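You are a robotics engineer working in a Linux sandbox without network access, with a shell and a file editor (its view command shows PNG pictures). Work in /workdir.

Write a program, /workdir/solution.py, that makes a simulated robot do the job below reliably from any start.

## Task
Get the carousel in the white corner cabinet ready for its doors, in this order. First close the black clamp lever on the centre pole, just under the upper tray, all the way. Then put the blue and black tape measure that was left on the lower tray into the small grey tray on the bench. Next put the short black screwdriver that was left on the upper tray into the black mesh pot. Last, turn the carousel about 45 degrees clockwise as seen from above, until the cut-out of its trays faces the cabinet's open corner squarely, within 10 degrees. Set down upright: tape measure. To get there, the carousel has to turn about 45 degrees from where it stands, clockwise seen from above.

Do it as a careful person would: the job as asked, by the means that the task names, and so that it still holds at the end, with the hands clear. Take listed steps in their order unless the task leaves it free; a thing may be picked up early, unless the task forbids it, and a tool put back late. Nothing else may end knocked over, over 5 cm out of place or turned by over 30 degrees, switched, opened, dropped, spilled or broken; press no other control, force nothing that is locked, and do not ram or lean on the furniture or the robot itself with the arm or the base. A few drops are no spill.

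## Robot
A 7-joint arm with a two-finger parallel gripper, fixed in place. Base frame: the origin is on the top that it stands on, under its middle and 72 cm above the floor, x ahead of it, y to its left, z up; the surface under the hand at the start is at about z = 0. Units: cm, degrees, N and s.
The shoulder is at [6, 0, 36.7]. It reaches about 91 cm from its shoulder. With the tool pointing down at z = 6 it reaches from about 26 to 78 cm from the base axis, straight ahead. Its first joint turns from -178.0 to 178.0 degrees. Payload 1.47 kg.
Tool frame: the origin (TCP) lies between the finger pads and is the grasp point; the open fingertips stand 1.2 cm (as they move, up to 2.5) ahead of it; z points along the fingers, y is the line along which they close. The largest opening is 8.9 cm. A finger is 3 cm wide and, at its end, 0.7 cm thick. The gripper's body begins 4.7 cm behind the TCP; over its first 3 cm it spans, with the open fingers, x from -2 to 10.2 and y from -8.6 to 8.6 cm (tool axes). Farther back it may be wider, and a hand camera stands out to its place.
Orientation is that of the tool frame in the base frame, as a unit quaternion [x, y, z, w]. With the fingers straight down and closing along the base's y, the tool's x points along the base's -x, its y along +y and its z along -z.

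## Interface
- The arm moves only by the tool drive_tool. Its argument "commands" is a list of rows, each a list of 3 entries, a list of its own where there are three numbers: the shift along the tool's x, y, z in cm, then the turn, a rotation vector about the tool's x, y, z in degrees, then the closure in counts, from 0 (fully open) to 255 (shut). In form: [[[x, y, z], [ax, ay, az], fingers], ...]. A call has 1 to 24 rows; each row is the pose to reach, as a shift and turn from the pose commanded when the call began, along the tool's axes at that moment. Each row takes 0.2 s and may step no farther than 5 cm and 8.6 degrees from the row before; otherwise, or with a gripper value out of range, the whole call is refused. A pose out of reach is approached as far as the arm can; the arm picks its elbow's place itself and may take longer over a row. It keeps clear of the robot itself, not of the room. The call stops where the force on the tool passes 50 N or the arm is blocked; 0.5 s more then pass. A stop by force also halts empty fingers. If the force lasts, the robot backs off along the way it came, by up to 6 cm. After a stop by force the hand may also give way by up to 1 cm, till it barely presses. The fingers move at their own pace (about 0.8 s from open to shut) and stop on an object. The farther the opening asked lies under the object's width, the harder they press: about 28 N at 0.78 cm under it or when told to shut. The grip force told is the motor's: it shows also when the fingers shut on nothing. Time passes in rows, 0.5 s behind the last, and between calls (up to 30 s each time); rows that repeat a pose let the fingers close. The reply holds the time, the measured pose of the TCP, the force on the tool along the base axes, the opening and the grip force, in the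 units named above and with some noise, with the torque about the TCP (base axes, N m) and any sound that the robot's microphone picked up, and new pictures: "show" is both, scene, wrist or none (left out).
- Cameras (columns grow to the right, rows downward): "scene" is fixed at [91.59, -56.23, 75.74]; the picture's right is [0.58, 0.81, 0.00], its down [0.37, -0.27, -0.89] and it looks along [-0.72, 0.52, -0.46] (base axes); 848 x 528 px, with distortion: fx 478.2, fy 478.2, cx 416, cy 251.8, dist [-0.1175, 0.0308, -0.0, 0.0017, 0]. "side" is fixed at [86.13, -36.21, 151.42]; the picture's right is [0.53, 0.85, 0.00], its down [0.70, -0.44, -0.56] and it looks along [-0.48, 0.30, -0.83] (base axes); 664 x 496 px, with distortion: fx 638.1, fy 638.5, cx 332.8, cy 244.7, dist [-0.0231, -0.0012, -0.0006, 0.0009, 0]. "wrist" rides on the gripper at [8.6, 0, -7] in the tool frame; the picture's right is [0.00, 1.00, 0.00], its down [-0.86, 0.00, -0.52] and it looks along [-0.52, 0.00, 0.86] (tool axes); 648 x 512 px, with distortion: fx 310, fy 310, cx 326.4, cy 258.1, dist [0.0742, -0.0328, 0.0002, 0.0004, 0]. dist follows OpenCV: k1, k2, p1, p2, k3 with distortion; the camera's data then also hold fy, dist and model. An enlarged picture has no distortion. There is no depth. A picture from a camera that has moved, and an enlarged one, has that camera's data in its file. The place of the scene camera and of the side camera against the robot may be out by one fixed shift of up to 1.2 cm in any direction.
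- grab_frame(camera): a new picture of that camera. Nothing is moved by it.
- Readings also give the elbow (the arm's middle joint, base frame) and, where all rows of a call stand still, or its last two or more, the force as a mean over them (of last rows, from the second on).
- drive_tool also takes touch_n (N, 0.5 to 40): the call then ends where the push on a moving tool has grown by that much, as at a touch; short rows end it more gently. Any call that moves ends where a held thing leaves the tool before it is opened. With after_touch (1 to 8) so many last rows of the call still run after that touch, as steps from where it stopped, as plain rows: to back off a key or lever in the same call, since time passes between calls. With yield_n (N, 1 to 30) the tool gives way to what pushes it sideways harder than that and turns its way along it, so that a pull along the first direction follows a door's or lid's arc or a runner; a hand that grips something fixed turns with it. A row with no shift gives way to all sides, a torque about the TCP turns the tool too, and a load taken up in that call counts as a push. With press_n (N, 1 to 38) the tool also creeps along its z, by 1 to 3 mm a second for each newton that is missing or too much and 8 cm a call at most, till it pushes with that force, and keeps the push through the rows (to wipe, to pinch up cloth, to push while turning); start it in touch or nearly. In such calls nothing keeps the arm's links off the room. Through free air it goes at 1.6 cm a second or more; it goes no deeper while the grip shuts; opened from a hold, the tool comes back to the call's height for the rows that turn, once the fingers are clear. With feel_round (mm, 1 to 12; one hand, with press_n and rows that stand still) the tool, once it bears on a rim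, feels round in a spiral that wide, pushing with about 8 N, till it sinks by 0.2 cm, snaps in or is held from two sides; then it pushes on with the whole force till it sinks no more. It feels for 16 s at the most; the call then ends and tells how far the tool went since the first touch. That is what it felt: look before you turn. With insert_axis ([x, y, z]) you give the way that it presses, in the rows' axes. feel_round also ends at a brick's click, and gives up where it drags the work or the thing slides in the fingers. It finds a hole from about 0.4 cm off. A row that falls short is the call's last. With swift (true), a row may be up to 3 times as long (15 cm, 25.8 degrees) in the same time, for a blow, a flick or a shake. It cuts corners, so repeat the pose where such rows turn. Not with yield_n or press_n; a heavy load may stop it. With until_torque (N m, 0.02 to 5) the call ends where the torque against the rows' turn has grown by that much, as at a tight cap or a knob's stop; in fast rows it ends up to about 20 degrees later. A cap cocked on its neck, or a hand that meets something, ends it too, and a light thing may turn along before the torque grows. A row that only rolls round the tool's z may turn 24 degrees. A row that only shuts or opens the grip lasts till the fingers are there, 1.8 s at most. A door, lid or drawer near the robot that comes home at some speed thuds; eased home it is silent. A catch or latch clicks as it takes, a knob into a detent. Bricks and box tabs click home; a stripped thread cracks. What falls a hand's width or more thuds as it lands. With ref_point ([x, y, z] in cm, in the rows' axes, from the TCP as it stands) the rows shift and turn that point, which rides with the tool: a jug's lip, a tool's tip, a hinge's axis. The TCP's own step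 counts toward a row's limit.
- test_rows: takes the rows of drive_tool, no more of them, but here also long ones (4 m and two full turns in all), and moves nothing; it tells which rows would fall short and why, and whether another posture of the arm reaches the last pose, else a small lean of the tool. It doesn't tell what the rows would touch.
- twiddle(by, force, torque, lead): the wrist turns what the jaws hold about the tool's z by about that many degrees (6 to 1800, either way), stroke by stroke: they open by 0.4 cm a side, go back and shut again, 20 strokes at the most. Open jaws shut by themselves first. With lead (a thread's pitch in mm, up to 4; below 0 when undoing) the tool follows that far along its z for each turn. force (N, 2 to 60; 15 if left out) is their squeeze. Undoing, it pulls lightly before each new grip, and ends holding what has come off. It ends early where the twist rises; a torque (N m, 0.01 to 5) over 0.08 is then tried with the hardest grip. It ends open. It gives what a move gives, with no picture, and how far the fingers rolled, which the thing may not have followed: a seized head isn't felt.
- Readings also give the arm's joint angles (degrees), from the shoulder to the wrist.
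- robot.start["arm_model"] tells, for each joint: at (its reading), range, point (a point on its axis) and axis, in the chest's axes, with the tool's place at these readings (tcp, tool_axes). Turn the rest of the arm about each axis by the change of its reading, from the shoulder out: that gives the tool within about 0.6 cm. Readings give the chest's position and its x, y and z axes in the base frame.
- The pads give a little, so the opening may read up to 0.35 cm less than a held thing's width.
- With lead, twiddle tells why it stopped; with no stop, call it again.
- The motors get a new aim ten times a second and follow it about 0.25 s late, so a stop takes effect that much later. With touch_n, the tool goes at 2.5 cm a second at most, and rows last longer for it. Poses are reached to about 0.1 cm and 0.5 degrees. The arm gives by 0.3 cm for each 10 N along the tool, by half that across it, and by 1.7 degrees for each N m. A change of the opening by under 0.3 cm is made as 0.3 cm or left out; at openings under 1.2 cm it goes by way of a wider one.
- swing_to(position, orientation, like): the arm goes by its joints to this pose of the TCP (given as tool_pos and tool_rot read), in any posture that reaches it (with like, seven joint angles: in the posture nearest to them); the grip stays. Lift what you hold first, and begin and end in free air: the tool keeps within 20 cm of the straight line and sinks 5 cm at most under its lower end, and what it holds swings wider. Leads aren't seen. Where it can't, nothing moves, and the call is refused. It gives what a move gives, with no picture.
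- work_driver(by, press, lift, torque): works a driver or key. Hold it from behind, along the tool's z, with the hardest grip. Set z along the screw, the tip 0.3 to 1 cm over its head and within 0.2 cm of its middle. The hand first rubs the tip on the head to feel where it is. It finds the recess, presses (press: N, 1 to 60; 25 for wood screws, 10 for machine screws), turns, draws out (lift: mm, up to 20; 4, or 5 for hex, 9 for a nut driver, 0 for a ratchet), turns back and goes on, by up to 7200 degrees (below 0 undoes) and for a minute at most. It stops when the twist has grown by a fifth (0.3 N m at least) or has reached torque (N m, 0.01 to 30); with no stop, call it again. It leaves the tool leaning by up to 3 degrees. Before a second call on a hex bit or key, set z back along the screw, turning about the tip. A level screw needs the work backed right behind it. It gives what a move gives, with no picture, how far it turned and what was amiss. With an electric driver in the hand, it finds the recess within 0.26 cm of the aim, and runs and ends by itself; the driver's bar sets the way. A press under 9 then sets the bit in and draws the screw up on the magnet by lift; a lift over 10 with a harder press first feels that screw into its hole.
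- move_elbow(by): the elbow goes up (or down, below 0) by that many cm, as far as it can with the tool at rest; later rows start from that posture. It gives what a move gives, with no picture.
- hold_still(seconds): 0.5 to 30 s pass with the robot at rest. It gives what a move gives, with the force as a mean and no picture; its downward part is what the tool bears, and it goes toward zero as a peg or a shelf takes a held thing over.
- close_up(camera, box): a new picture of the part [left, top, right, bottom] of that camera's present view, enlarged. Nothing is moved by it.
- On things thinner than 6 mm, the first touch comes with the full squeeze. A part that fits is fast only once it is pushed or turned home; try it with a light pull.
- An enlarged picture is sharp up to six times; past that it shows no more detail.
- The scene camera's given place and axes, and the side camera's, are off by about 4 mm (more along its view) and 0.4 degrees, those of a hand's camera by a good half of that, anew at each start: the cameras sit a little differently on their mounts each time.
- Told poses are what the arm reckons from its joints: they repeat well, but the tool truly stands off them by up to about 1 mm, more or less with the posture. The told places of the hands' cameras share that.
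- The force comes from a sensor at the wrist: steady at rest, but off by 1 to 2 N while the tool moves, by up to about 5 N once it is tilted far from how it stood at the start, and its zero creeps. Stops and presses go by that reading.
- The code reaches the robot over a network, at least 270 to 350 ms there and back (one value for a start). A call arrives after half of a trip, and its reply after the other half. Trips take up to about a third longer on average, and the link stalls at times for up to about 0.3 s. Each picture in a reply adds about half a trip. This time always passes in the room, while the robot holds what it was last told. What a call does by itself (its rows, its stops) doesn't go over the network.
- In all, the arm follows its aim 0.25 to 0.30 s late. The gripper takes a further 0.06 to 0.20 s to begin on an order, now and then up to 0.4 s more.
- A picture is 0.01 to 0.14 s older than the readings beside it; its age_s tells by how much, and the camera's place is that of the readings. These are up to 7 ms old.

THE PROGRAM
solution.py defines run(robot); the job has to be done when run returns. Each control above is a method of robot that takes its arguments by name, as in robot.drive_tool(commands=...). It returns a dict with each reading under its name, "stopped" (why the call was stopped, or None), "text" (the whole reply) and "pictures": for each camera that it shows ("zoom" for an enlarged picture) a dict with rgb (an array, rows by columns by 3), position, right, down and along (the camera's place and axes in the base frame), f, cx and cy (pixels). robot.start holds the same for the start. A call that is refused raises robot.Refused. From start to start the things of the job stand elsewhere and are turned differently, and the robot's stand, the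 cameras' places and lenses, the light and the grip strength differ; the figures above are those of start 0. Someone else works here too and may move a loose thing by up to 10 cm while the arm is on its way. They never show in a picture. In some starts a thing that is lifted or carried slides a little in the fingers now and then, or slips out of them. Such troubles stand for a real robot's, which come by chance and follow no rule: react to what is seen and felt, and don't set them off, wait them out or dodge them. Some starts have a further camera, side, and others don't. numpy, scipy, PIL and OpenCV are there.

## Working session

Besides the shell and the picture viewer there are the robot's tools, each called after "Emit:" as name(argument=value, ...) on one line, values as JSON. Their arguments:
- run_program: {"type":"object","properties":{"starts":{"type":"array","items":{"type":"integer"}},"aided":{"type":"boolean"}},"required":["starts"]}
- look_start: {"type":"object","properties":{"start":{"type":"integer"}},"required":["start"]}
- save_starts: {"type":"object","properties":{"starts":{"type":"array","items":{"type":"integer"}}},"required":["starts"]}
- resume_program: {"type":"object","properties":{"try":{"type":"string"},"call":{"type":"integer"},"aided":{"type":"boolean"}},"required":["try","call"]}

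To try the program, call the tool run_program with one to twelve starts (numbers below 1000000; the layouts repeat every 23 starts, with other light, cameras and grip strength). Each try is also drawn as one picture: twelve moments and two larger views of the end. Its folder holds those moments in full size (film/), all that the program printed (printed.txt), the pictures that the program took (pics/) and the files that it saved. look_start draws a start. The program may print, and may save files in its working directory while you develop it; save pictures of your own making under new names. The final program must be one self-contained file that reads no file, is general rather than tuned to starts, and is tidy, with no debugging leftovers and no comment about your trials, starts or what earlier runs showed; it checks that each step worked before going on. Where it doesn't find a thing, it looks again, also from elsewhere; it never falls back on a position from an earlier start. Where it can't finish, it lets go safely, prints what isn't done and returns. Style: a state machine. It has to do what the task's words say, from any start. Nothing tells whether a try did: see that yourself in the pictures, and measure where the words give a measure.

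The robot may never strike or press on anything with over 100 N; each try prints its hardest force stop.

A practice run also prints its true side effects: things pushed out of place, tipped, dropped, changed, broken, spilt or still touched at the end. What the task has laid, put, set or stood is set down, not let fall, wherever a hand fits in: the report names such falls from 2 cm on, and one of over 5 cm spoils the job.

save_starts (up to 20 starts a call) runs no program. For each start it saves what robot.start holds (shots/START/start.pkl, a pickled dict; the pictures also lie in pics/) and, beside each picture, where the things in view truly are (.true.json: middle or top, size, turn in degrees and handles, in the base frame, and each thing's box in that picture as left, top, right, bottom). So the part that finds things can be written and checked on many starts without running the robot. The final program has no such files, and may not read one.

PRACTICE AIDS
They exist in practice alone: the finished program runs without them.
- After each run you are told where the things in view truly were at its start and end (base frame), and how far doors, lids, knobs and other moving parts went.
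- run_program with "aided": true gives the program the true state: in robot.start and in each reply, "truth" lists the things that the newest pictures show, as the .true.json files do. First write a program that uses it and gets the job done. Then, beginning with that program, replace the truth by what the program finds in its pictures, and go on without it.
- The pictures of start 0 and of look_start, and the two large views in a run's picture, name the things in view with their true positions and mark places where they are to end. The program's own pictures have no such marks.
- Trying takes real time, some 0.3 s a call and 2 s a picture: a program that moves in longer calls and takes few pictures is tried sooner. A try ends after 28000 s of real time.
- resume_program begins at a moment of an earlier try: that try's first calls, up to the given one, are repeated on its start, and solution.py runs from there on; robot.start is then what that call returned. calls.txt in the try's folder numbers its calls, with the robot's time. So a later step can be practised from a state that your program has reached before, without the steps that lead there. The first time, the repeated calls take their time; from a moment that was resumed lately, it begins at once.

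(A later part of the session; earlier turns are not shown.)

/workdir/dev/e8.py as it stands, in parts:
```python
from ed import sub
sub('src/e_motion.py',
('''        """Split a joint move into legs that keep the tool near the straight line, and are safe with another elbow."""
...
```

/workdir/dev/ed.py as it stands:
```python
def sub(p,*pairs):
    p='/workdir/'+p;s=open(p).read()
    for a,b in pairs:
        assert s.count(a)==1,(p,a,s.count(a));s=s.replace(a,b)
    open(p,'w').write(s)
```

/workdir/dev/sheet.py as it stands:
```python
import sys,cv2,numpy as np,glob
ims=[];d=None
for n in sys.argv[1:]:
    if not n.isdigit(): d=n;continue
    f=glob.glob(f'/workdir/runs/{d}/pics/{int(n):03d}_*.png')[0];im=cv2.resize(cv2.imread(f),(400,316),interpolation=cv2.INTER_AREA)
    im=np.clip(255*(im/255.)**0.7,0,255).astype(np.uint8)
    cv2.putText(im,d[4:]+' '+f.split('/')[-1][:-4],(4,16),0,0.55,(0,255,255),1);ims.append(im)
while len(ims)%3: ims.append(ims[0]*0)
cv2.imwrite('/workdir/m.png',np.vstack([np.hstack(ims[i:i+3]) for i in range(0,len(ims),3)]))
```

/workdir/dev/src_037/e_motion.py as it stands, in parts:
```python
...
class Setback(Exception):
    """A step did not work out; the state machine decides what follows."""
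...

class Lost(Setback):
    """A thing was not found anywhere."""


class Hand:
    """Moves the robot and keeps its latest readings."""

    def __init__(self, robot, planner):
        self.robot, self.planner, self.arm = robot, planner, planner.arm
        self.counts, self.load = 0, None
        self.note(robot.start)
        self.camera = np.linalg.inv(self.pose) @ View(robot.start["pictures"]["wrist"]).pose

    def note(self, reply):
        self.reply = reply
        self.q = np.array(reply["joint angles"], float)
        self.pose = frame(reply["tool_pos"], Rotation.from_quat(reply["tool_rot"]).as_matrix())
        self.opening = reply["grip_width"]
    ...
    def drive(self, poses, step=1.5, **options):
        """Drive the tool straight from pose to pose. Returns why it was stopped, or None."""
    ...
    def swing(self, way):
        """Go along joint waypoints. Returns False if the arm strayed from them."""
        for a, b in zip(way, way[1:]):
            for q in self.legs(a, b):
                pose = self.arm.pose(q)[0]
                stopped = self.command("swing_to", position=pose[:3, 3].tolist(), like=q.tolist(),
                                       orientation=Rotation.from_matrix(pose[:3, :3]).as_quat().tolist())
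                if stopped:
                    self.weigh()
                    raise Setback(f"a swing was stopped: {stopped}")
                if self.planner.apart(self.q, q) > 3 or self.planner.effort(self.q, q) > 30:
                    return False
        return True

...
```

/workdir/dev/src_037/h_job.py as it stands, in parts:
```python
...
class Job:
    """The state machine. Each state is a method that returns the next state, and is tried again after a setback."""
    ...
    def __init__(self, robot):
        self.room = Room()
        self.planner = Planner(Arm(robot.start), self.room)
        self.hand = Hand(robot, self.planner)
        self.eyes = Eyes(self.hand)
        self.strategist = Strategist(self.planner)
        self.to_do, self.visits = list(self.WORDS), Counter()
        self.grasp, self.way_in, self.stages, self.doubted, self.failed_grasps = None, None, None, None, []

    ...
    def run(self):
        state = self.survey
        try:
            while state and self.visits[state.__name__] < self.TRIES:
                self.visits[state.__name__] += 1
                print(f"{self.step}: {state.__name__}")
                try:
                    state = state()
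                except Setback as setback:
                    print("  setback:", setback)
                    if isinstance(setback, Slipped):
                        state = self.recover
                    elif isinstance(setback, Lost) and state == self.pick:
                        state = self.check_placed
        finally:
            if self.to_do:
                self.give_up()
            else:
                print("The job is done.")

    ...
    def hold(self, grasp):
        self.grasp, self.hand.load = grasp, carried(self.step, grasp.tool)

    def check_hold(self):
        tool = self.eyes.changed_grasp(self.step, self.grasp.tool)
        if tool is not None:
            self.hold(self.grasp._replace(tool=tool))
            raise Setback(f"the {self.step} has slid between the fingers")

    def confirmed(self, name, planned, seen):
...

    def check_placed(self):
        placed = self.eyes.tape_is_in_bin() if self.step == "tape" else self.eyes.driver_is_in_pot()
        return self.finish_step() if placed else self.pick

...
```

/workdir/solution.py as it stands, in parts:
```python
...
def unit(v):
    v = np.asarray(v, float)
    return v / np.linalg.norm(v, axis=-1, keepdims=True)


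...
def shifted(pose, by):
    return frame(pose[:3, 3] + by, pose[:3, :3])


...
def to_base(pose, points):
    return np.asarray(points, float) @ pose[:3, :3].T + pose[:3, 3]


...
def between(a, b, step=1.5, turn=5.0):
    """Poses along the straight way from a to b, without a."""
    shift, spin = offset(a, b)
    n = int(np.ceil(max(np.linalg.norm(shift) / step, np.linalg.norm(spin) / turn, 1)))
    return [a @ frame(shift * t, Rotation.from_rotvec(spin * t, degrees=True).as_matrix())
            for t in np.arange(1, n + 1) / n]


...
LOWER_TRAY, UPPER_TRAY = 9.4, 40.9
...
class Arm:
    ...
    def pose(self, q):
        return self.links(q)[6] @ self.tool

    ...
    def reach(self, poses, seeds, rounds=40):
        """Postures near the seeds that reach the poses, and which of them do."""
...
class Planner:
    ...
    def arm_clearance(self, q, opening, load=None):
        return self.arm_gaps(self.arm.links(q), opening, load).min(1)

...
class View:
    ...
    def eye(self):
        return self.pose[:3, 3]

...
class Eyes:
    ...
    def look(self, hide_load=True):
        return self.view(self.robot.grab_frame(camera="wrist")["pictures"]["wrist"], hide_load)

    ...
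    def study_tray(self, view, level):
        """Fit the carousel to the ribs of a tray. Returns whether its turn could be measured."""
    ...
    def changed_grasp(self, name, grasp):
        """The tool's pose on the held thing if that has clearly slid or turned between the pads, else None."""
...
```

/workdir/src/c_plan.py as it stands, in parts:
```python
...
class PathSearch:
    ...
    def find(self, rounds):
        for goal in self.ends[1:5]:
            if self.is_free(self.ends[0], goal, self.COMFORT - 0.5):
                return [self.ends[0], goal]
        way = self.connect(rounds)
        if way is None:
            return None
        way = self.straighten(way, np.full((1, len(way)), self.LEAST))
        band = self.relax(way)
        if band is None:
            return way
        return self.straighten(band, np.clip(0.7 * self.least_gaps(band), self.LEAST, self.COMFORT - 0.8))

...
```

```bash
cd /workdir && sed -i 's/np.clip(0.7 \* self.least_gaps(band), self.LEAST, self.COMFORT - 0.8)/np.clip(0.8 * self.least_gaps(band), self.LEAST, self.COMFORT - 0.6)/' src/c_plan.py && grep -n "0.8 \* self.least" src/c_plan.py && cat > /tmp/f.py <<'EOF'
import glob,pickle,numpy as np
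A=[]
for f in sorted(glob.glob('/workdir/runs/*/moves.pkl')):
    if int(f.split('/')[-2][:3])<12: continue
    for n,name,k,r in pickle.load(open(f,'rb')):
        if name=='swing_to': A.append((np.linalg.norm(r['contact_force']),f.split('/')[-2],n,r['contact_force'],r['grip_width']))
F=np.array([a[0] for a in A]);print(len(F),np.percentile(F,[50,90,99,99.9]))
for a in sorted(A,reverse=True)[:25]: print(a)
EOF
python3 /tmp/f.py; sed -n 1,12p runs/037_start147/printed.txt >/dev/null; ls runs/037_start147/pics | tail -24
```

```text
314:        return self.straighten(band, np.clip(0.8 * self.least_gaps(band), self.LEAST, self.COMFORT - 0.6))
9057 [1.00498756 2.92232784 5.35312541 6.74445449]
(np.float64(11.854534997206764), '029_start102', 80, [-2.4, -3.4, 11.1], 4.28)
(np.float64(10.813879969742588), '035_start131', 83, [-0.7, 1.4, 10.7], 8.95)
(np.float64(7.66355009117837), '017_start4', 61, [-0.4, -0.9, 7.6], 3.19)
(np.float64(6.949100661236676), '022_start52', 63, [-5.8, -2.1, -3.2], 7.21)
(np.float64(6.894200461257273), '022_start52', 34, [-4.6, -5.1, 0.6], 0.0)
(np.float64(6.879680225126746), '022_start52', 35, [-4.6, -5.1, 0.4], 0.0)
(np.float64(6.794115100585212), '017_start8', 60, [-2.2, -0.6, -6.4], 3.2)
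(np.float64(6.782329983125268), '022_start52', 62, [-5.4, -2.8, -3.0], 7.21)
(np.float64(6.757218362610462), '022_start52', 33, [-4.6, -4.9, 0.7], 0.0)
(np.float64(6.748333127521196), '022_start52', 61, [-5.2, -3.5, -2.5], 7.21)
(np.float64(6.679071791798618), '022_start52', 32, [-4.4, -5.0, 0.5], 0.0)
(np.float64(6.582552696332935), '022_start52', 60, [-5.1, -3.4, -2.4], 7.21)
(np.float64(6.576473218982953), '027_start81', 66, [-0.2, 3.6, -5.5], 3.19)
(np.float64(6.5528619701623505), '017_start8', 58, [-1.8, -0.1, -6.3], 3.2)
(np.float64(6.509224224129939), '027_start81', 68, [0.5, 3.6, -5.4], 3.19)
(np.float64(6.503076195155644), '022_start52', 31, [-4.2, -4.9, 0.8], 0.0)
(np.float64(6.481512169239521), '022_start52', 30, [-4.0, -5.1, 0.0], 0.0)
(np.float64(6.450581369148055), '022_start52', 59, [-4.4, -4.0, -2.5], 7.21)
(np.float64(6.435837163881634), '022_start52', 28, [-4.5, -4.6, 0.1], 0.0)
(np.float64(6.41482657598785), '027_start81', 67, [0.1, 3.3, -5.5], 3.19)
(np.float64(6.408587988004846), '017_start8', 59, [-1.9, -0.5, -6.1], 3.2)
(np.float64(6.396092557178953), '017_start8', 61, [-2.3, -0.9, -5.9], 3.2)
(np.float64(6.372597586541927), '027_start81', 70, [0.4, 3.8, -5.1], 3.19)
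(np.float64(6.2944419927424855), '027_start85', 74, [2.0, 3.1, -5.1], 3.19)
(np.float64(6.2697687357668945), '027_start81', 72, [0.3, 3.9, -4.9], 3.19)
156_wrist.json
156_wrist.png
157_zoom.json
157_zoom.png
161_wrist.json
161_wrist.png
165_wrist.json
165_wrist.png
191_wrist.json
191_wrist.png
194_wrist.json
194_wrist.png
195_wrist.json
195_wrist.png
209_wrist.json
209_wrist.png
210_zoom.json
210_zoom.png
211_zoom.json
211_zoom.png
219_wrist.json
219_wrist.png
237_wrist.json
237_wrist.png
```

```bash
cd /workdir && grep -n -B14 -A8 "#80 swing" runs/029_start102/full.txt | cut -c1-190; echo; grep -n -B16 -A8 "#83 swing" runs/035_start131/full.txt | cut -c1-190; ls runs/037_start148/pics | tail -14; python3 dev/sheet.py 037_start147 195 209 211
```

```text
82-  #67 swing 125.4 [-47, 55, 67, 126, -20, 50, -113] dev 0.2 [41.04, 23.05, 13.03] 7.19 [1.0, -0.8, -2.4]  
83-  #68 swing 126.6 [-50, 53, 64, 123, -18, 59, -119] dev 0.3 [41.79, 17.48, 12.71] 7.19 [1.4, -0.3, -2.1]  
84-  #69 swing 127.8 [-53, 51, 61, 119, -16, 68, -125] dev 0.3 [41.91, 11.85, 13.18] 7.19 [1.2, -0.6, -2.4]  
85-  #70 swing 128.9 [-55, 51, 59, 117, -16, 73, -129] dev 0.7 [41.6, 8.08, 12.96] 7.19 [1.5, -0.3, -2.7]  
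86-  #71 swing 130.2 [-57, 50, 57, 115, -16, 78, -134] dev 0.5 [41.04, 4.33, 13.05] 7.19 [1.1, -0.6, -2.5]  
87-  #72 swing 131.3 [-58, 50, 55, 113, -16, 83, -138] dev 0.4 [40.19, 0.61, 13.43] 7.19 [1.5, -0.8, -2.3]  
88-  #73 swing 132.4 [-60, 49, 52, 111, -16, 88, -143] dev 0.5 [39.1, -2.95, 13.91] 7.19 [1.4, -0.5, -2.6]  
89-  #74 swing 133.6 [-62, 50, 50, 107, -17, 90, -147] dev 0.4 [39.43, -6.83, 13.86] 7.19 [1.6, -0.5, -2.9]  
90-!!! test drop tape cab [69. 11. 14.] [39. -7. 14.]
91-  #75 drive 134.8 1 [39.43, -6.85, 13.86] F [1.5, -0.7, 0.0] w 8.77 0.0  
92-  #76 hold_ 136.1 0 [39.43, -6.84, 13.85] F [1.6, -0.7, 0.0] w 8.77 0.1  
93-  #77 drive 138.3 1 [39.44, -6.83, 13.87] F [1.6, -0.8, 0.2] w 5.83 20.8  
94-  #78 swing 139.4 [-64, 50, 48, 104, -18, 93, -150] dev 0.2 [39.33, -10.75, 13.89] 5.83 [1.4, 0.0, 0.3]  
95-  #79 swing 140.5 [-65, 50, 45, 100, -19, 95, -154] dev 0.6 [38.83, -14.75, 14.0] 5.8 [1.9, 0.0, -0.4]  
96:  #80 swing 142.1 [-67, 51, 43, 97, -20, 98, -158] dev 0.7 [37.85, -18.94, 14.6] 4.28 [-2.4, -3.4, 11.1]  
97-  #81 swing 143.4 [-69, 52, 40, 92, -21, 100, -162] dev 1.5 [36.56, -22.32, 13.75] 0.0 [1.0, -1.3, -0.3] the held thing left the tool; the commanded pose is now the measured one 
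98-  setback: the held thing left the fingers
99-tape: recover
100-tape: check_placed
101-  #82 swing 145.2 [-87, 52, 29, 77, 0, 93, -137] dev 2.2 [31.58, -42.31, 16.74] 0.0 [0.7, -0.1, 1.1]  
102-  #83 drive 147.2 1 [31.55, -42.33, 16.74] F [0.1, -0.4, 1.1] w 8.87 0.2  
103-    in bin True
104-    spot tape [ 30.5 -31.4   3.4] 68 score 0.59 err [-0.07  0.22 -0.35] yaw 0.5 tilt 1

93-    changed None
94-tape: place
95-  #74 swing 136.2 [-26, 73, 61, 136, -128, -6, 34] dev 3.5 [19.91, 43.05, 18.48] 3.18 [-0.7, 0.3, -3.0]  
96-  #75 swing 137.5 [-29, 70, 58, 134, -127, -15, 37] dev 5.5 [23.49, 40.89, 19.12] 3.18 [-0.3, -0.2, -2.6]  
97-  #76 swing 139.0 [-31, 68, 54, 132, -126, -24, 40] dev 5.4 [26.91, 38.45, 20.21] 0.0 [-0.3, -0.1, 0.0] the held thing left the tool; the commanded pose is now the measured one 
98-  setback: the held thing left the fingers
99-tape: recover
100-tape: pick
101-  #77 swing 141.8 [-50, 49, 42, 126, -149, -59, 32] dev 3.3 [31.5, 15.76, 22.55] 0.0 [-0.4, -0.4, 0.1]  
102-  #78 drive 143.6 1 [31.49, 15.75, 22.55] F [-0.2, -0.1, 0.0] w 8.84 0.1  
103-    study True
104-    cab [28.38 62.22] yaw -90.03 turn 45.50 mount [-0.02 -0.07 -0.08  0.19  0.08  0.09] true [28.3, 62.2] 45.6
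105-    spot tape [18.7 39.8 11.2] 117 score 0.87 err [ 0.33 -0.32  0.2 ] yaw -2.1 tilt 90
106-    grasp w 6.7 twist 0.0 flat True lean 52 cam 1.0 staged True 6.5s
107-  #81 drive 154.8 1 [31.49, 15.75, 22.55] F [-0.4, 0.0, -0.1] w 8.84 0.1  
108-  #82 swing 157.8 [-24, 51, 46, 137, -130, -26, 28] dev 1.3 [22.72, 33.39, 15.67] 8.84 [-0.4, 0.1, 0.1]  
109:  #83 swing 158.9 [-22, 51, 45, 138, -130, -23, 27] dev 5.2 [21.76, 33.55, 14.35] 8.95 [-0.7, 1.4, 10.7]  
110-    spot tape [19.2 34.1 11.2] 111 score 0.77 err [ 0.09 -0.02  0.2 ] yaw 0.3 tilt 90
111-  setback: the tape is not where it was
112-tape: pick
113-  #86 swing 163.4 [-45, 46, 36, 127, -144, -61, 27] dev 2.8 [31.5, 15.59, 22.54] 8.84 [-0.3, 0.2, -0.1]  
114-    study True
115-    cab [28.38 62.21] yaw -90.03 turn 48.00 mount [-0.02 -0.07 -0.09  0.2   0.07  0.09] true [28.3, 62.2] 48.0
116-    spot tape [19.9 33.6 11.2] 110 score 0.88 err [ 0.24 -0.26  0.2 ] yaw -2.5 tilt 90
117-    grasp w 6.7 twist 0.0 flat False lean 45 cam 1.0 staged True 9.6s
210_wrist.json
210_wrist.png
211_wrist.json
211_wrist.png
225_wrist.json
225_wrist.png
226_zoom.json
226_zoom.png
227_zoom.json
227_zoom.png
230_wrist.json
230_wrist.png
247_wrist.json
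247_wrist.png
```

View /workdir/m.png

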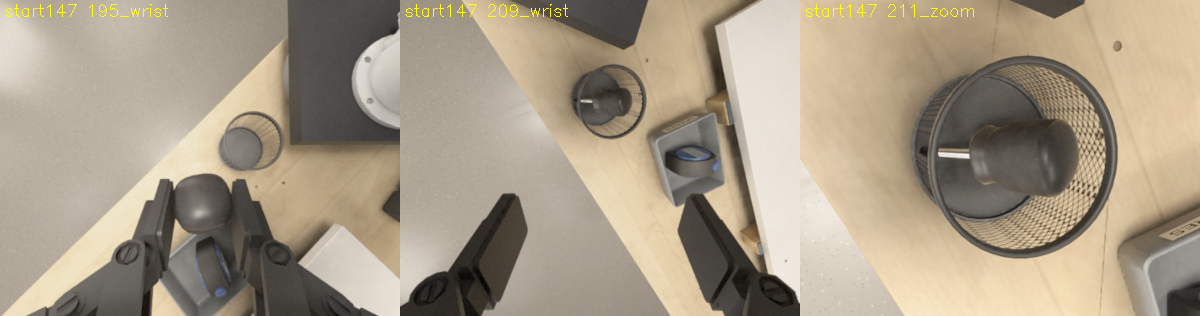

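```bash
cd /workdir && cat > /tmp/p.py <<'EOF'
import sys;sys.path.insert(0,'dev')
from ed import sub
sub('src/e_motion.py',
('''class Lost(Setback):''','''class Bumped(Setback):
    """The hand met something where the way was thought to be free."""


class Lost(Setback):'''),
('''    """Moves the robot and keeps its latest readings."""

''','''    """Moves the robot and keeps its latest readings."""

    BUMP_FORCE = 12.0

'''),
('''                pose = self.arm.pose(q)[0]
                stopped =''','''                before, pose = self.pose, self.arm.pose(q)[0]
                stopped ='''),
('''                    raise Setback(f"a swing was stopped: {stopped}")
''','''                    raise Bumped(f"a swing was stopped: {stopped}")
                if np.linalg.norm(self.reply["contact_force"]) > self.BUMP_FORCE:
                    self.drive(between(self.pose, before)[:4])
                    raise Bumped("the hand met something in a swing")
'''))
sub('src/h_job.py',
('''        self.to_do, self.visits = list(self.WORDS), Counter()
''','''        self.to_do, self.visits, self.interrupted = list(self.WORDS), Counter(), None
'''),
('''                        state = self.recover
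''','''                        state = self.recover
                    elif isinstance(setback, Bumped):
                        self.interrupted, state = state, self.take_stock
'''),
('''    def check_hold(self):
        tool = self.eyes.changed_grasp(self.step, self.grasp.tool)
        if tool is not None:
            self.hold(self.grasp._replace(tool=tool))
            raise Setback(f"the {self.step} has slid between the fingers")
''','''    def update_hold(self):
        """Look at the held thing. Returns whether it has slid."""
        tool = self.eyes.changed_grasp(self.step, self.grasp.tool)
        if tool is not None:
            self.hold(self.grasp._replace(tool=tool))
        return tool is not None

    def check_hold(self):
        if self.update_hold():
            raise Setback(f"the {self.step} has slid between the fingers")
'''),
('''    def check_placed(self):''','''    def take_stock(self):
        """After a bump: the carousel may have turned, and a held thing may have slid."""
        view = self.eyes.look()
        self.eyes.study_tray(view, UPPER_TRAY if view.eye[2] > UPPER_TRAY else LOWER_TRAY)
        if self.hand.load is not None:
            self.update_hold()
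        return self.interrupted

    def check_placed(self):'''))
EOF
python3 /tmp/p.py && cat dev/mk.sh && cat > dev/runbump.py <<'EOF'
_carry=Job.carry;_done=[]
def carry(self,goals,staged):
    if self.step=='tape' and not _done:
        _done.append(1);h=self.hand;C=self.room.cabinet
        out=unit((to_base(C,[36,-8,0])-h.pose[:3,3])*[1,1,0]);way=[h.q]
        for d in range(4,32,4):
            q,ok=h.arm.reach(shifted(h.pose,d*out-min(d/4,1.0)*Z),way[-1])
            if not ok[0] or self.planner.arm_clearance(q,h.opening,h.load)[0]<0: break
            way.append(q[0])
        print('!!! test push',len(way));h.swing(way)
    return _carry(self,goals,staged)
Job.carry=carry
EOF
cat dev/run.py >> dev/runbump.py && bash dev/mk.sh runbump.py && python3 -m py_compile solution.py
```

```text
#!/bin/bash
cd /workdir; cat src/[a-h]*.py dev/dbg.py dev/$1 > solution.py
```

Emit:
run_program(starts=[155,136,145], aided=true)

```text
start 155: the program ran to its end; ended at 390 s after 225 calls; force stops 0; side effects: none; picture: runs/042_start155/film.png
truly, at the start (base frame, cm): tray clamp lever middle [21.2, 55.9, 30.8], turned to 70.0 degrees (shut 0.0, open 70.0); tape measure middle [18.3, 42.6, 12.7], turned 90.0 degrees; grey fittings tray top [40.8, -38.2, 0.3], turned -93.0 degrees; stubby screwdriver middle [32.1, 40.2, 42.6], turned -35.0 degrees; pen pot middle [18.7, -30.3, 4.9], turned 86.0 degrees; carousel middle [25.9, 64.3, 16.2], turned to 45.0 degrees (shut 0.0, open 360.0); upper left door holder middle [31.2, 41.2, 82.1], turned to 18.0 degrees (shut 0.0, open 19.0)
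truly, at the end (base frame, cm): tray clamp lever middle [23.8, 62.5, 31.4], turned to 0.0 degrees (shut 0.0, open 70.0); tape measure middle [38.5, -38.4, 3.7], turned -64.0 degrees; grey fittings tray top [40.8, -38.2, 0.3], turned -93.0 degrees; stubby screwdriver middle [18.0, -30.7, 5.2], turned 32.0 degrees; pen pot middle [18.6, -30.3, 4.9], turned 86.0 degrees; carousel middle [28.0, 65.3, 16.2], turned to 0.1 degrees (shut 0.0, open 360.0); upper left door holder middle [15.2, 44.6, 82.1], turned to 0.2 degrees (shut 0.0, open 19.0); upper right door holder middle [41.4, 44.7, 82.1], turned to 0.2 degrees (shut 0.0, open 19.0)
truly, parts that move: tray clamp lever turns from 0 (shut) to 70 (open) degrees: 70 at the start, 0 to 70 on the way, 0 at the end; carousel turns from 0 (shut) to 360 (open) degrees: 45 at the start, 0.1 to 45.1 on the way, 0.1 at the end; upper left door holder turns from 0 (shut) to 19 (open) degrees: 18 at the start, 0.2 to 18 on the way, 0.2 at the end; upper right door holder turns from 0 (shut) to 19 (open) degrees: 18 at the start, 0.2 to 18 on the way, 0.2 at the end; upper carousel tray slides from 0 (shut) to 120 (open) mm: -70 at the start, -70 to -70 on the way, -70 at the end; screwdriver reverse button slides from 0 (shut) to 3 (open) mm: -0 at the start, -0 to -0 on the way, -0 at the end; screwdriver forward button slides from 0 (shut) to 3 (open) mm: -0 at the start, -0 to -0 on the way, -0 at the end; screwdriver bit holder turns from 0 (shut) to 360 (open) degrees: 0 at the start, 0 to 0 on the way, 0 at the end
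!!! test push 8
  setback: the hand met something in a swing
    inhand [-0.21  0.03  0.62] !!! slid
  setback: the held thing left the fingers
The job is done.

start 136: the program ran to its end; ended at 324 s after 187 calls; force stops 0; side effects: none; picture: runs/042_start136/film.png
truly, at the start (base frame, cm): tray clamp lever middle [21.2, 55.9, 30.8], turned to 70.0 degrees (shut 0.0, open 70.0); tape measure middle [17.9, 42.0, 12.7], turned -61.0 degrees; grey fittings tray top [36.2, -31.9, 0.3], turned -101.0 degrees; stubby screwdriver middle [22.0, 45.4, 42.6], turned 132.0 degrees; pen pot middle [17.4, -16.5, 4.9], turned -169.0 degrees; carousel middle [25.9, 64.3, 16.2], turned to 45.0 degrees (shut 0.0, open 360.0); upper left door holder middle [31.2, 41.2, 82.1], turned to 18.0 degrees (shut 0.0, open 19.0)
truly, at the end (base frame, cm): tray clamp lever middle [23.8, 62.5, 31.4], turned to 0.1 degrees (shut 0.0, open 70.0); tape measure middle [36.5, -31.8, 3.7], turned 168.0 degrees; grey fittings tray top [36.2, -31.9, 0.3], turned -101.0 degrees; stubby screwdriver middle [16.4, -16.1, 5.2], turned -18.0 degrees; pen pot middle [17.4, -16.5, 4.9], turned -169.0 degrees; carousel middle [28.0, 65.3, 16.2], turned to 0.2 degrees (shut 0.0, open 360.0); upper left door holder middle [15.3, 44.6, 82.1], turned to 0.2 degrees (shut 0.0, open 19.0); upper right door holder middle [41.4, 44.7, 82.1], turned to 0.2 degrees (shut 0.0, open 19.0)
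truly, parts that move: tray clamp lever turns from 0 (shut) to 70 (open) degrees: 70 at the start, 0 to 70 on the way, 0.1 at the end; carousel turns from 0 (shut) to 360 (open) degrees: 45 at the start, 0.2 to 45 on the way, 0.2 at the end; upper left door holder turns from 0 (shut) to 19 (open) degrees: 18 at the start, 0.2 to 18 on the way, 0.2 at the end; screwdriver reverse button slides from 0 (shut) to 3 (open) mm: -0 at the start, -0 to -0 on the way, -0 at the end; screwdriver forward button slides from 0 (shut) to 3 (open) mm: -0 at the start, -0 to -0 on the way, -0 at the end; screwdriver bit holder turns from 0 (shut) to 360 (open) degrees: 0 at the start, 0 to 0 on the way, 0 at the end; lower left door holder turns from 0 (shut) to 19 (open) degrees: 18 at the start, 0.2 to 18 on the way, 0.2 at the end; upper carousel tray slides from 0 (shut) to 120 (open) mm: -70 at the start, -70 to -70 on the way, -70 at the end
!!! test push 4
  setback: the fingers did not close on the driver as expected
The job is done.

start 145: the program ran to its end; ended at 320 s after 195 calls; force stops 0; side effects: none; picture: runs/042_start145/film.png
truly, at the start (base frame, cm): tray clamp lever middle [21.2, 55.9, 30.8], turned to 70.0 degrees (shut 0.0, open 70.0); tape measure middle [29.6, 46.5, 12.7], turned 80.0 degrees; grey fittings tray top [33.5, -37.1, 0.3], turned -58.0 degrees; stubby screwdriver middle [17.6, 50.3, 42.6], turned 141.0 degrees; pen pot middle [18.5, -23.3, 4.9], turned 13.0 degrees; carousel middle [25.9, 64.3, 16.2], turned to 45.0 degrees (shut 0.0, open 360.0); upper left door holder middle [31.2, 41.2, 82.1], turned to 18.0 degrees (shut 0.0, open 19.0)
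truly, at the end (base frame, cm): tray clamp lever middle [23.8, 62.5, 31.4], turned to 0.0 degrees (shut 0.0, open 70.0); tape measure middle [35.5, -35.6, 3.7], turned -72.0 degrees; grey fittings tray top [33.5, -37.1, 0.3], turned -58.0 degrees; stubby screwdriver middle [19.4, -22.9, 4.9], turned -176.0 degrees; pen pot middle [18.5, -23.3, 4.9], turned 13.0 degrees; carousel middle [28.0, 65.3, 16.2], turned to 0.0 degrees (shut 0.0, open 360.0); upper left door holder middle [15.2, 44.6, 82.1], turned to 0.1 degrees (shut 0.0, open 19.0); upper right door holder middle [41.3, 44.7, 82.1], turned to 0.1 degrees (shut 0.0, open 19.0)
truly, parts that move: tray clamp lever turns from 0 (shut) to 70 (open) degrees: 70 at the start, -0 to 70 on the way, 0 at the end; carousel turns from 0 (shut) to 360 (open) degrees: 45 at the start, 0 to 45 on the way, 0 at the end; upper left door holder turns from 0 (shut) to 19 (open) degrees: 18 at the start, 0.1 to 18 on the way, 0.1 at the end; upper right door holder turns from 0 (shut) to 19 (open) degrees: 18 at the start, 0.1 to 18 on the way, 0.1 at the end; upper carousel tray slides from 0 (shut) to 120 (open) mm: -70 at the start, -70 to -70 on the way, -70 at the end; screwdriver reverse button slides from 0 (shut) to 3 (open) mm: -0 at the start, -0 to -0 on the way, -0 at the end; screwdriver forward button slides from 0 (shut) to 3 (open) mm: -0 at the start, -0 to -0 on the way, -0 at the end; screwdriver bit holder turns from 0 (shut) to 360 (open) degrees: 0 at the start, 0 to 0 on the way, 0 at the end
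!!! test push 5
The job is done.
```

```bash
cd /workdir && grep -A22 "test push" runs/042_start155/full.txt | cut -c1-170; echo; grep -B14 -A6 "did not close" runs/042_start136/full.txt | cut -c1-170; echo; grep -B8 -A8 "left the fingers" runs/042_start155/full.txt | cut -c1-170
```

```text
!!! test push 8
  #65 swing 108.4 [-14, 48, 49, 167, -36, -44, -49] dev 0.4 [18.77, 37.75, 17.05] 3.2 [-1.8, 1.3, -4.1]  
  #66 swing 109.7 [-25, 47, 46, 171, -47, -40, -49] dev 0.5 [19.37, 33.8, 17.06] 3.2 [-1.4, 1.3, -4.1]  
  #67 swing 111.1 [-39, 47, 43, 173, -64, -32, -46] dev 1.0 [19.93, 29.83, 17.1] 3.2 [-1.8, 1.2, -4.0]  
  #68 swing 112.8 [-54, 48, 39, 169, -94, -23, -28] dev 2.0 [20.45, 26.5, 17.63] 3.2 [3.9, 24.7, 4.9]  
  #69 drive 114.5 4 [19.86, 29.16, 16.41] F [-1.8, 1.0, -3.9] w 3.2 28.0  
  setback: the hand met something in a swing
tape: take_stock
    study True
    cab [28.25 62.2 ] yaw -89.84 turn 44.25 mount [ 0.12  0.04  0.2   0.07  0.02 -0.03] true [28.3, 62.2] 45.0
    changed None
tape: place
  #72 swing 120.7 [-43, 43, 43, 169, -69, -32, -23] dev 0.6 [24.2, 28.58, 17.37] 3.2 [-1.4, 1.0, -3.9]  
  #73 swing 122.2 [-44, 40, 44, 166, -74, -35, 0] dev 0.6 [27.99, 27.73, 18.81] 3.2 [-1.4, 0.4, -3.8]  
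  #74 swing 123.7 [-45, 36, 44, 162, -79, -37, 23] dev 1.0 [31.27, 26.8, 20.48] 3.2 [-1.5, 0.4, -3.5]  
  #75 swing 125.2 [-47, 33, 44, 158, -84, -40, 46] dev 0.7 [33.96, 25.7, 22.38] 3.2 [-1.2, -0.2, -3.4]  
  #76 swing 126.5 [-47, 33, 41, 157, -76, -43, 45] dev 0.3 [38.72, 23.14, 21.99] 3.2 [-1.0, -0.8, -2.8]  
  #77 swing 127.7 [-46, 33, 38, 156, -68, -45, 43] dev 0.3 [43.18, 19.64, 21.55] 3.2 [-0.8, -1.6, -2.4]  
  #78 swing 129.1 [-46, 33, 34, 155, -60, -48, 42] dev 1.1 [47.24, 15.36, 20.93] 3.2 [-0.3, -2.2, -1.8]  
  #79 swing 130.2 [-46, 33, 33, 154, -56, -49, 41] dev 0.3 [49.01, 12.9, 20.62] 3.2 [-0.1, -2.7, -1.7]  
  #80 swing 131.4 [-46, 33, 31, 154, -52, -50, 41] dev 0.6 [50.56, 10.33, 20.26] 3.2 [-0.1, -3.1, -1.3]  
  #81 swing 132.6 [-46, 33, 29, 153, -48, -51, 40] dev 1.0 [51.91, 7.47, 20.0] 3.2 [0.2, -3.7, -1.0]  
  #82 swing 133.7 [-46, 34, 28, 153, -44, -52, 39] dev 1.3 [53.13, 4.6, 19.69] 3.2 [0.4, -3.7, -0.6]  

  #98 swing 161.7 [-129, 50, 113, 120, 2, 70, -54] dev 1.8 [45.86, -11.45, 44.95] 8.88 [0.2, 0.0, 0.1]  
  #99 swing 163.1 [-124, 49, 131, 122, 15, 74, -64] dev 3.5 [41.52, 6.39, 54.9] 8.88 [0.3, 0.7, 0.1]  
  #100 swing 165.2 [-119, 49, 150, 123, 27, 78, -74] dev 5.6 [29.27, 21.1, 61.03] 8.88 [0.4, 0.0, 0.1]  
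    study True
    cab [28.28 62.1 ] yaw -89.91 turn 45.00 mount [-0.07  0.22 -0.13  0.27  0.17 -0.27] true [28.3, 62.2] 45.0
    spot driver [22.2 45.3 42.2] 132 score 0.81 err [ 0.17 -0.1   0.  ] yaw 0.0 tilt 0
    grasp w 3.5 twist 0 flat False lean 32 cam 1.0 staged False 1.3s
  #103 drive 170.8 1 [29.15, 21.18, 61.0] F [0.3, 0.1, 0.0] w 6.49 0.1  
  #104 swing 172.6 [-97, 12, 147, 104, 25, 82, -85] dev 8.0 [27.69, 39.23, 51.04] 6.49 [0.1, -0.1, 0.1]  
    spot driver [22.1 45.4 42.2] 131 score 0.83 err [ 0.11 -0.    0.  ] yaw -1.4 tilt 0
  #106 drive 177.5 9 [24.84, 42.29, 44.22] F [0.2, 0.2, 0.0] w 6.49 0.0  
  #107 drive 179.3 1 [24.85, 42.29, 44.23] F [0.4, 0.1, -0.2] w 0.0 22.9  
  #108 drive 181.2 1 [24.85, 42.29, 44.22] F [0.3, 0.1, -0.1] w 6.51 0.0  
  #109 drive 183.4 7 [27.68, 39.24, 51.13] F [0.1, 0.2, -0.1] w 6.51 0.1  
  setback: the fingers did not close on the driver as expected
driver: pick
  #110 swing 185.0 [-83, 27, 134, 101, 17, 85, -101] dev 0.7 [30.06, 32.86, 59.07] 6.51 [0.4, 0.3, -0.2]  
  #111 swing 186.2 [-81, 34, 131, 98, 15, 88, -110] dev 3.9 [31.76, 29.01, 61.91] 6.51 [0.7, -0.3, 0.2]  
  #112 swing 187.4 [-78, 40, 128, 96, 12, 90, -120] dev 3.5 [33.54, 25.1, 63.64] 6.51 [0.3, -0.1, -0.2]  
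  #113 drive 188.9 1 [33.62, 25.06, 63.63] F [0.3, 0.2, -0.2] w 8.88 0.0  
    study True

  #121 drive 198.5 9 [30.13, 41.62, 44.34] F [-1.3, 2.2, -1.4] w 6.48 0.0  
  #122 drive 200.1 1 [30.13, 41.61, 44.36] F [-1.3, 2.1, -1.1] w 3.56 27.7  
  #123 drive 202.0 5 [30.22, 41.55, 47.43] F [-1.4, 2.0, -2.7] w 3.56 28.1  
driver: check_lifted
    changed None
driver: place
  #125 swing 208.2 [13, 6, 41, 93, 27, 89, -103] dev 4.5 [25.78, 44.85, 46.84] 3.04 [-1.2, 2.6, -1.7]  
  #126 swing 209.6 [13, 11, 49, 90, 26, 90, -107] dev 1.4 [21.97, 46.72, 46.68] 0.0 [-1.9, 2.4, -1.4] the held thing left the tool; the commanded pose is now the measured
  setback: the held thing left the fingers
driver: recover
driver: pick
  #127 swing 211.3 [5, -7, 26, 99, 40, 99, -116] dev 1.0 [30.5, 35.27, 52.05] 0.0 [-1.3, 2.6, -1.9]  
  #128 swing 213.0 [-2, -24, 4, 106, 54, 109, -127] dev 2.4 [32.06, 22.84, 61.87] 0.0 [-1.9, 1.9, -1.9]  
  #129 drive 214.8 1 [32.07, 22.83, 61.88] F [-1.8, 2.1, -1.8] w 8.88 0.1  
    study True
    cab [28.26 62.2 ] yaw -89.84 turn 44.50 mount [ 0.12  0.04  0.2   0.07  0.01 -0.04] true [28.3, 62.2] 45.0
    spot driver [28.7 43.5 42.2] -14 score 0.85 err [0.04 0.05 0.1 ] yaw 1.3 tilt 22
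```

```bash
cd /workdir && cat src/[a-h]*.py > solution.py && python3 -m py_compile solution.py && awk 'length>120' solution.py | wc -l && diff dev/solution_037.py solution.py
```

```text
0
542,543c542
<         self.gaps = lambda q: np.hstack(planner.gaps(q, opening, load))
<         self.least_gaps = lambda q: np.array([kind.min(1) for kind in planner.gaps(q, opening, load)])
---
>         self.gaps = lambda q: planner.gaps(q, opening, load)
546a546,552
>     def least_gaps(self, q):
>         return np.array([kind.min(1) for kind in self.gaps(q)])
> 
>     def taper(self, q):
>         """For each kind of gap, the most that can be asked of it near an end where it is tight."""
>         return (self.spare + 0.04 * self.effort(q[:, None], self.ends)).min(2)
> 
548,550c554,560
<         """Clearance beyond a margin. For each kind of gap, the margin tapers towards an end where that gap is tight."""
<         needed = np.minimum(margin, (self.spare + 0.04 * self.effort(q[:, None], self.ends)).min(2))
<         return (self.least_gaps(q) - needed).min(0)
---
>         """Clearance beyond a margin, which may differ by kind of gap and by posture."""
>         return (self.least_gaps(q) - np.minimum(margin, self.taper(q))).min(0)
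> 
>     def eased_gaps(self, q):
>         """All gaps. Each kind is let off what it lacks near a tight end, so that it does not hide the others."""
>         let_off = np.maximum(self.LEAST - self.taper(q), 0)
>         return np.hstack([kind + off[:, None] for kind, off in zip(self.gaps(q), let_off)])
566c576
<         way = self.straighten(way, np.full(len(way), self.LEAST))
---
>         way = self.straighten(way, np.full((1, len(way)), self.LEAST))
570c580
<         return self.straighten(band, np.minimum(0.8 * self.gaps(band).min(1), self.COMFORT - 0.6))
---
>         return self.straighten(band, np.clip(0.8 * self.least_gaps(band), self.LEAST, self.COMFORT - 0.6))
624c634
<         """Leave out the waypoints that are not needed to keep the margins."""
---
>         """Leave out the waypoints that are not needed to keep the margins, given by kind and by waypoint."""
629,630c639,640
<                 needed = np.interp(np.linspace(i, j, len(line) + 1)[1:], np.arange(len(way)), margins)
<                 if j == i + 1 or all(self.slack(line[::n], needed[::n]).min() >= 0 for n in (6, 1)):
---
>                 needed = margins[:, np.linspace(i, j, len(line) + 1)[1:].round().astype(int)]
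>                 if j == i + 1 or all(self.slack(line[::n], needed[:, ::n]).min() >= 0 for n in (6, 1)):
644c654
<             room = self.gaps(band).min(1)
---
>             room = self.eased_gaps(band).min(1)
646c656,657
<             if cost < least_cost and self.slack((band[1:] + band[:-1]) / 2, self.LEAST - 0.2).min() >= 0:
---
>             passed = np.vstack([band, (band[1:] + band[:-1]) / 2])
>             if cost < least_cost and self.slack(passed, self.LEAST - 0.2).min() >= 0:
652c663
<                 gaps = self.gaps((band[tight, None] + probes).reshape(-1, 7)).reshape(len(tight), 8, -1)
---
>                 gaps = self.eased_gaps((band[tight, None] + probes).reshape(-1, 7)).reshape(len(tight), 8, -1)
1133a1145,1148
> class Bumped(Setback):
>     """The hand met something where the way was thought to be free."""
> 
> 
1140a1156,1157
>     BUMP_FORCE = 12.0
> 
1194c1211
<                 pose = self.arm.pose(q)[0]
---
>                 before, pose = self.pose, self.arm.pose(q)[0]
1199c1216,1219
<                     raise Setback(f"a swing was stopped: {stopped}")
---
>                     raise Bumped(f"a swing was stopped: {stopped}")
>                 if np.linalg.norm(self.reply["contact_force"]) > self.BUMP_FORCE:
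>                     self.drive(between(self.pose, before)[:4])
>                     raise Bumped("the hand met something in a swing")
1741c1761
<         self.to_do, self.visits = list(self.WORDS), Counter()
---
>         self.to_do, self.visits, self.interrupted = list(self.WORDS), Counter(), None
1759a1780,1781
>                     elif isinstance(setback, Bumped):
>                         self.interrupted, state = state, self.take_stock
1849c1871,1872
<     def check_hold(self):
---
>     def update_hold(self):
>         """Look at the held thing. Returns whether it has slid."""
1852a1876,1879
>         return tool is not None
> 
>     def check_hold(self):
>         if self.update_hold():
1924a1952,1959
> 
>     def take_stock(self):
>         """After a bump: the carousel may have turned, and a held thing may have slid."""
>         view = self.eyes.look()
>         self.eyes.study_tray(view, UPPER_TRAY if view.eye[2] > UPPER_TRAY else LOWER_TRAY)
>         if self.hand.load is not None:
>             self.update_hold()
>         return self.interrupted
```

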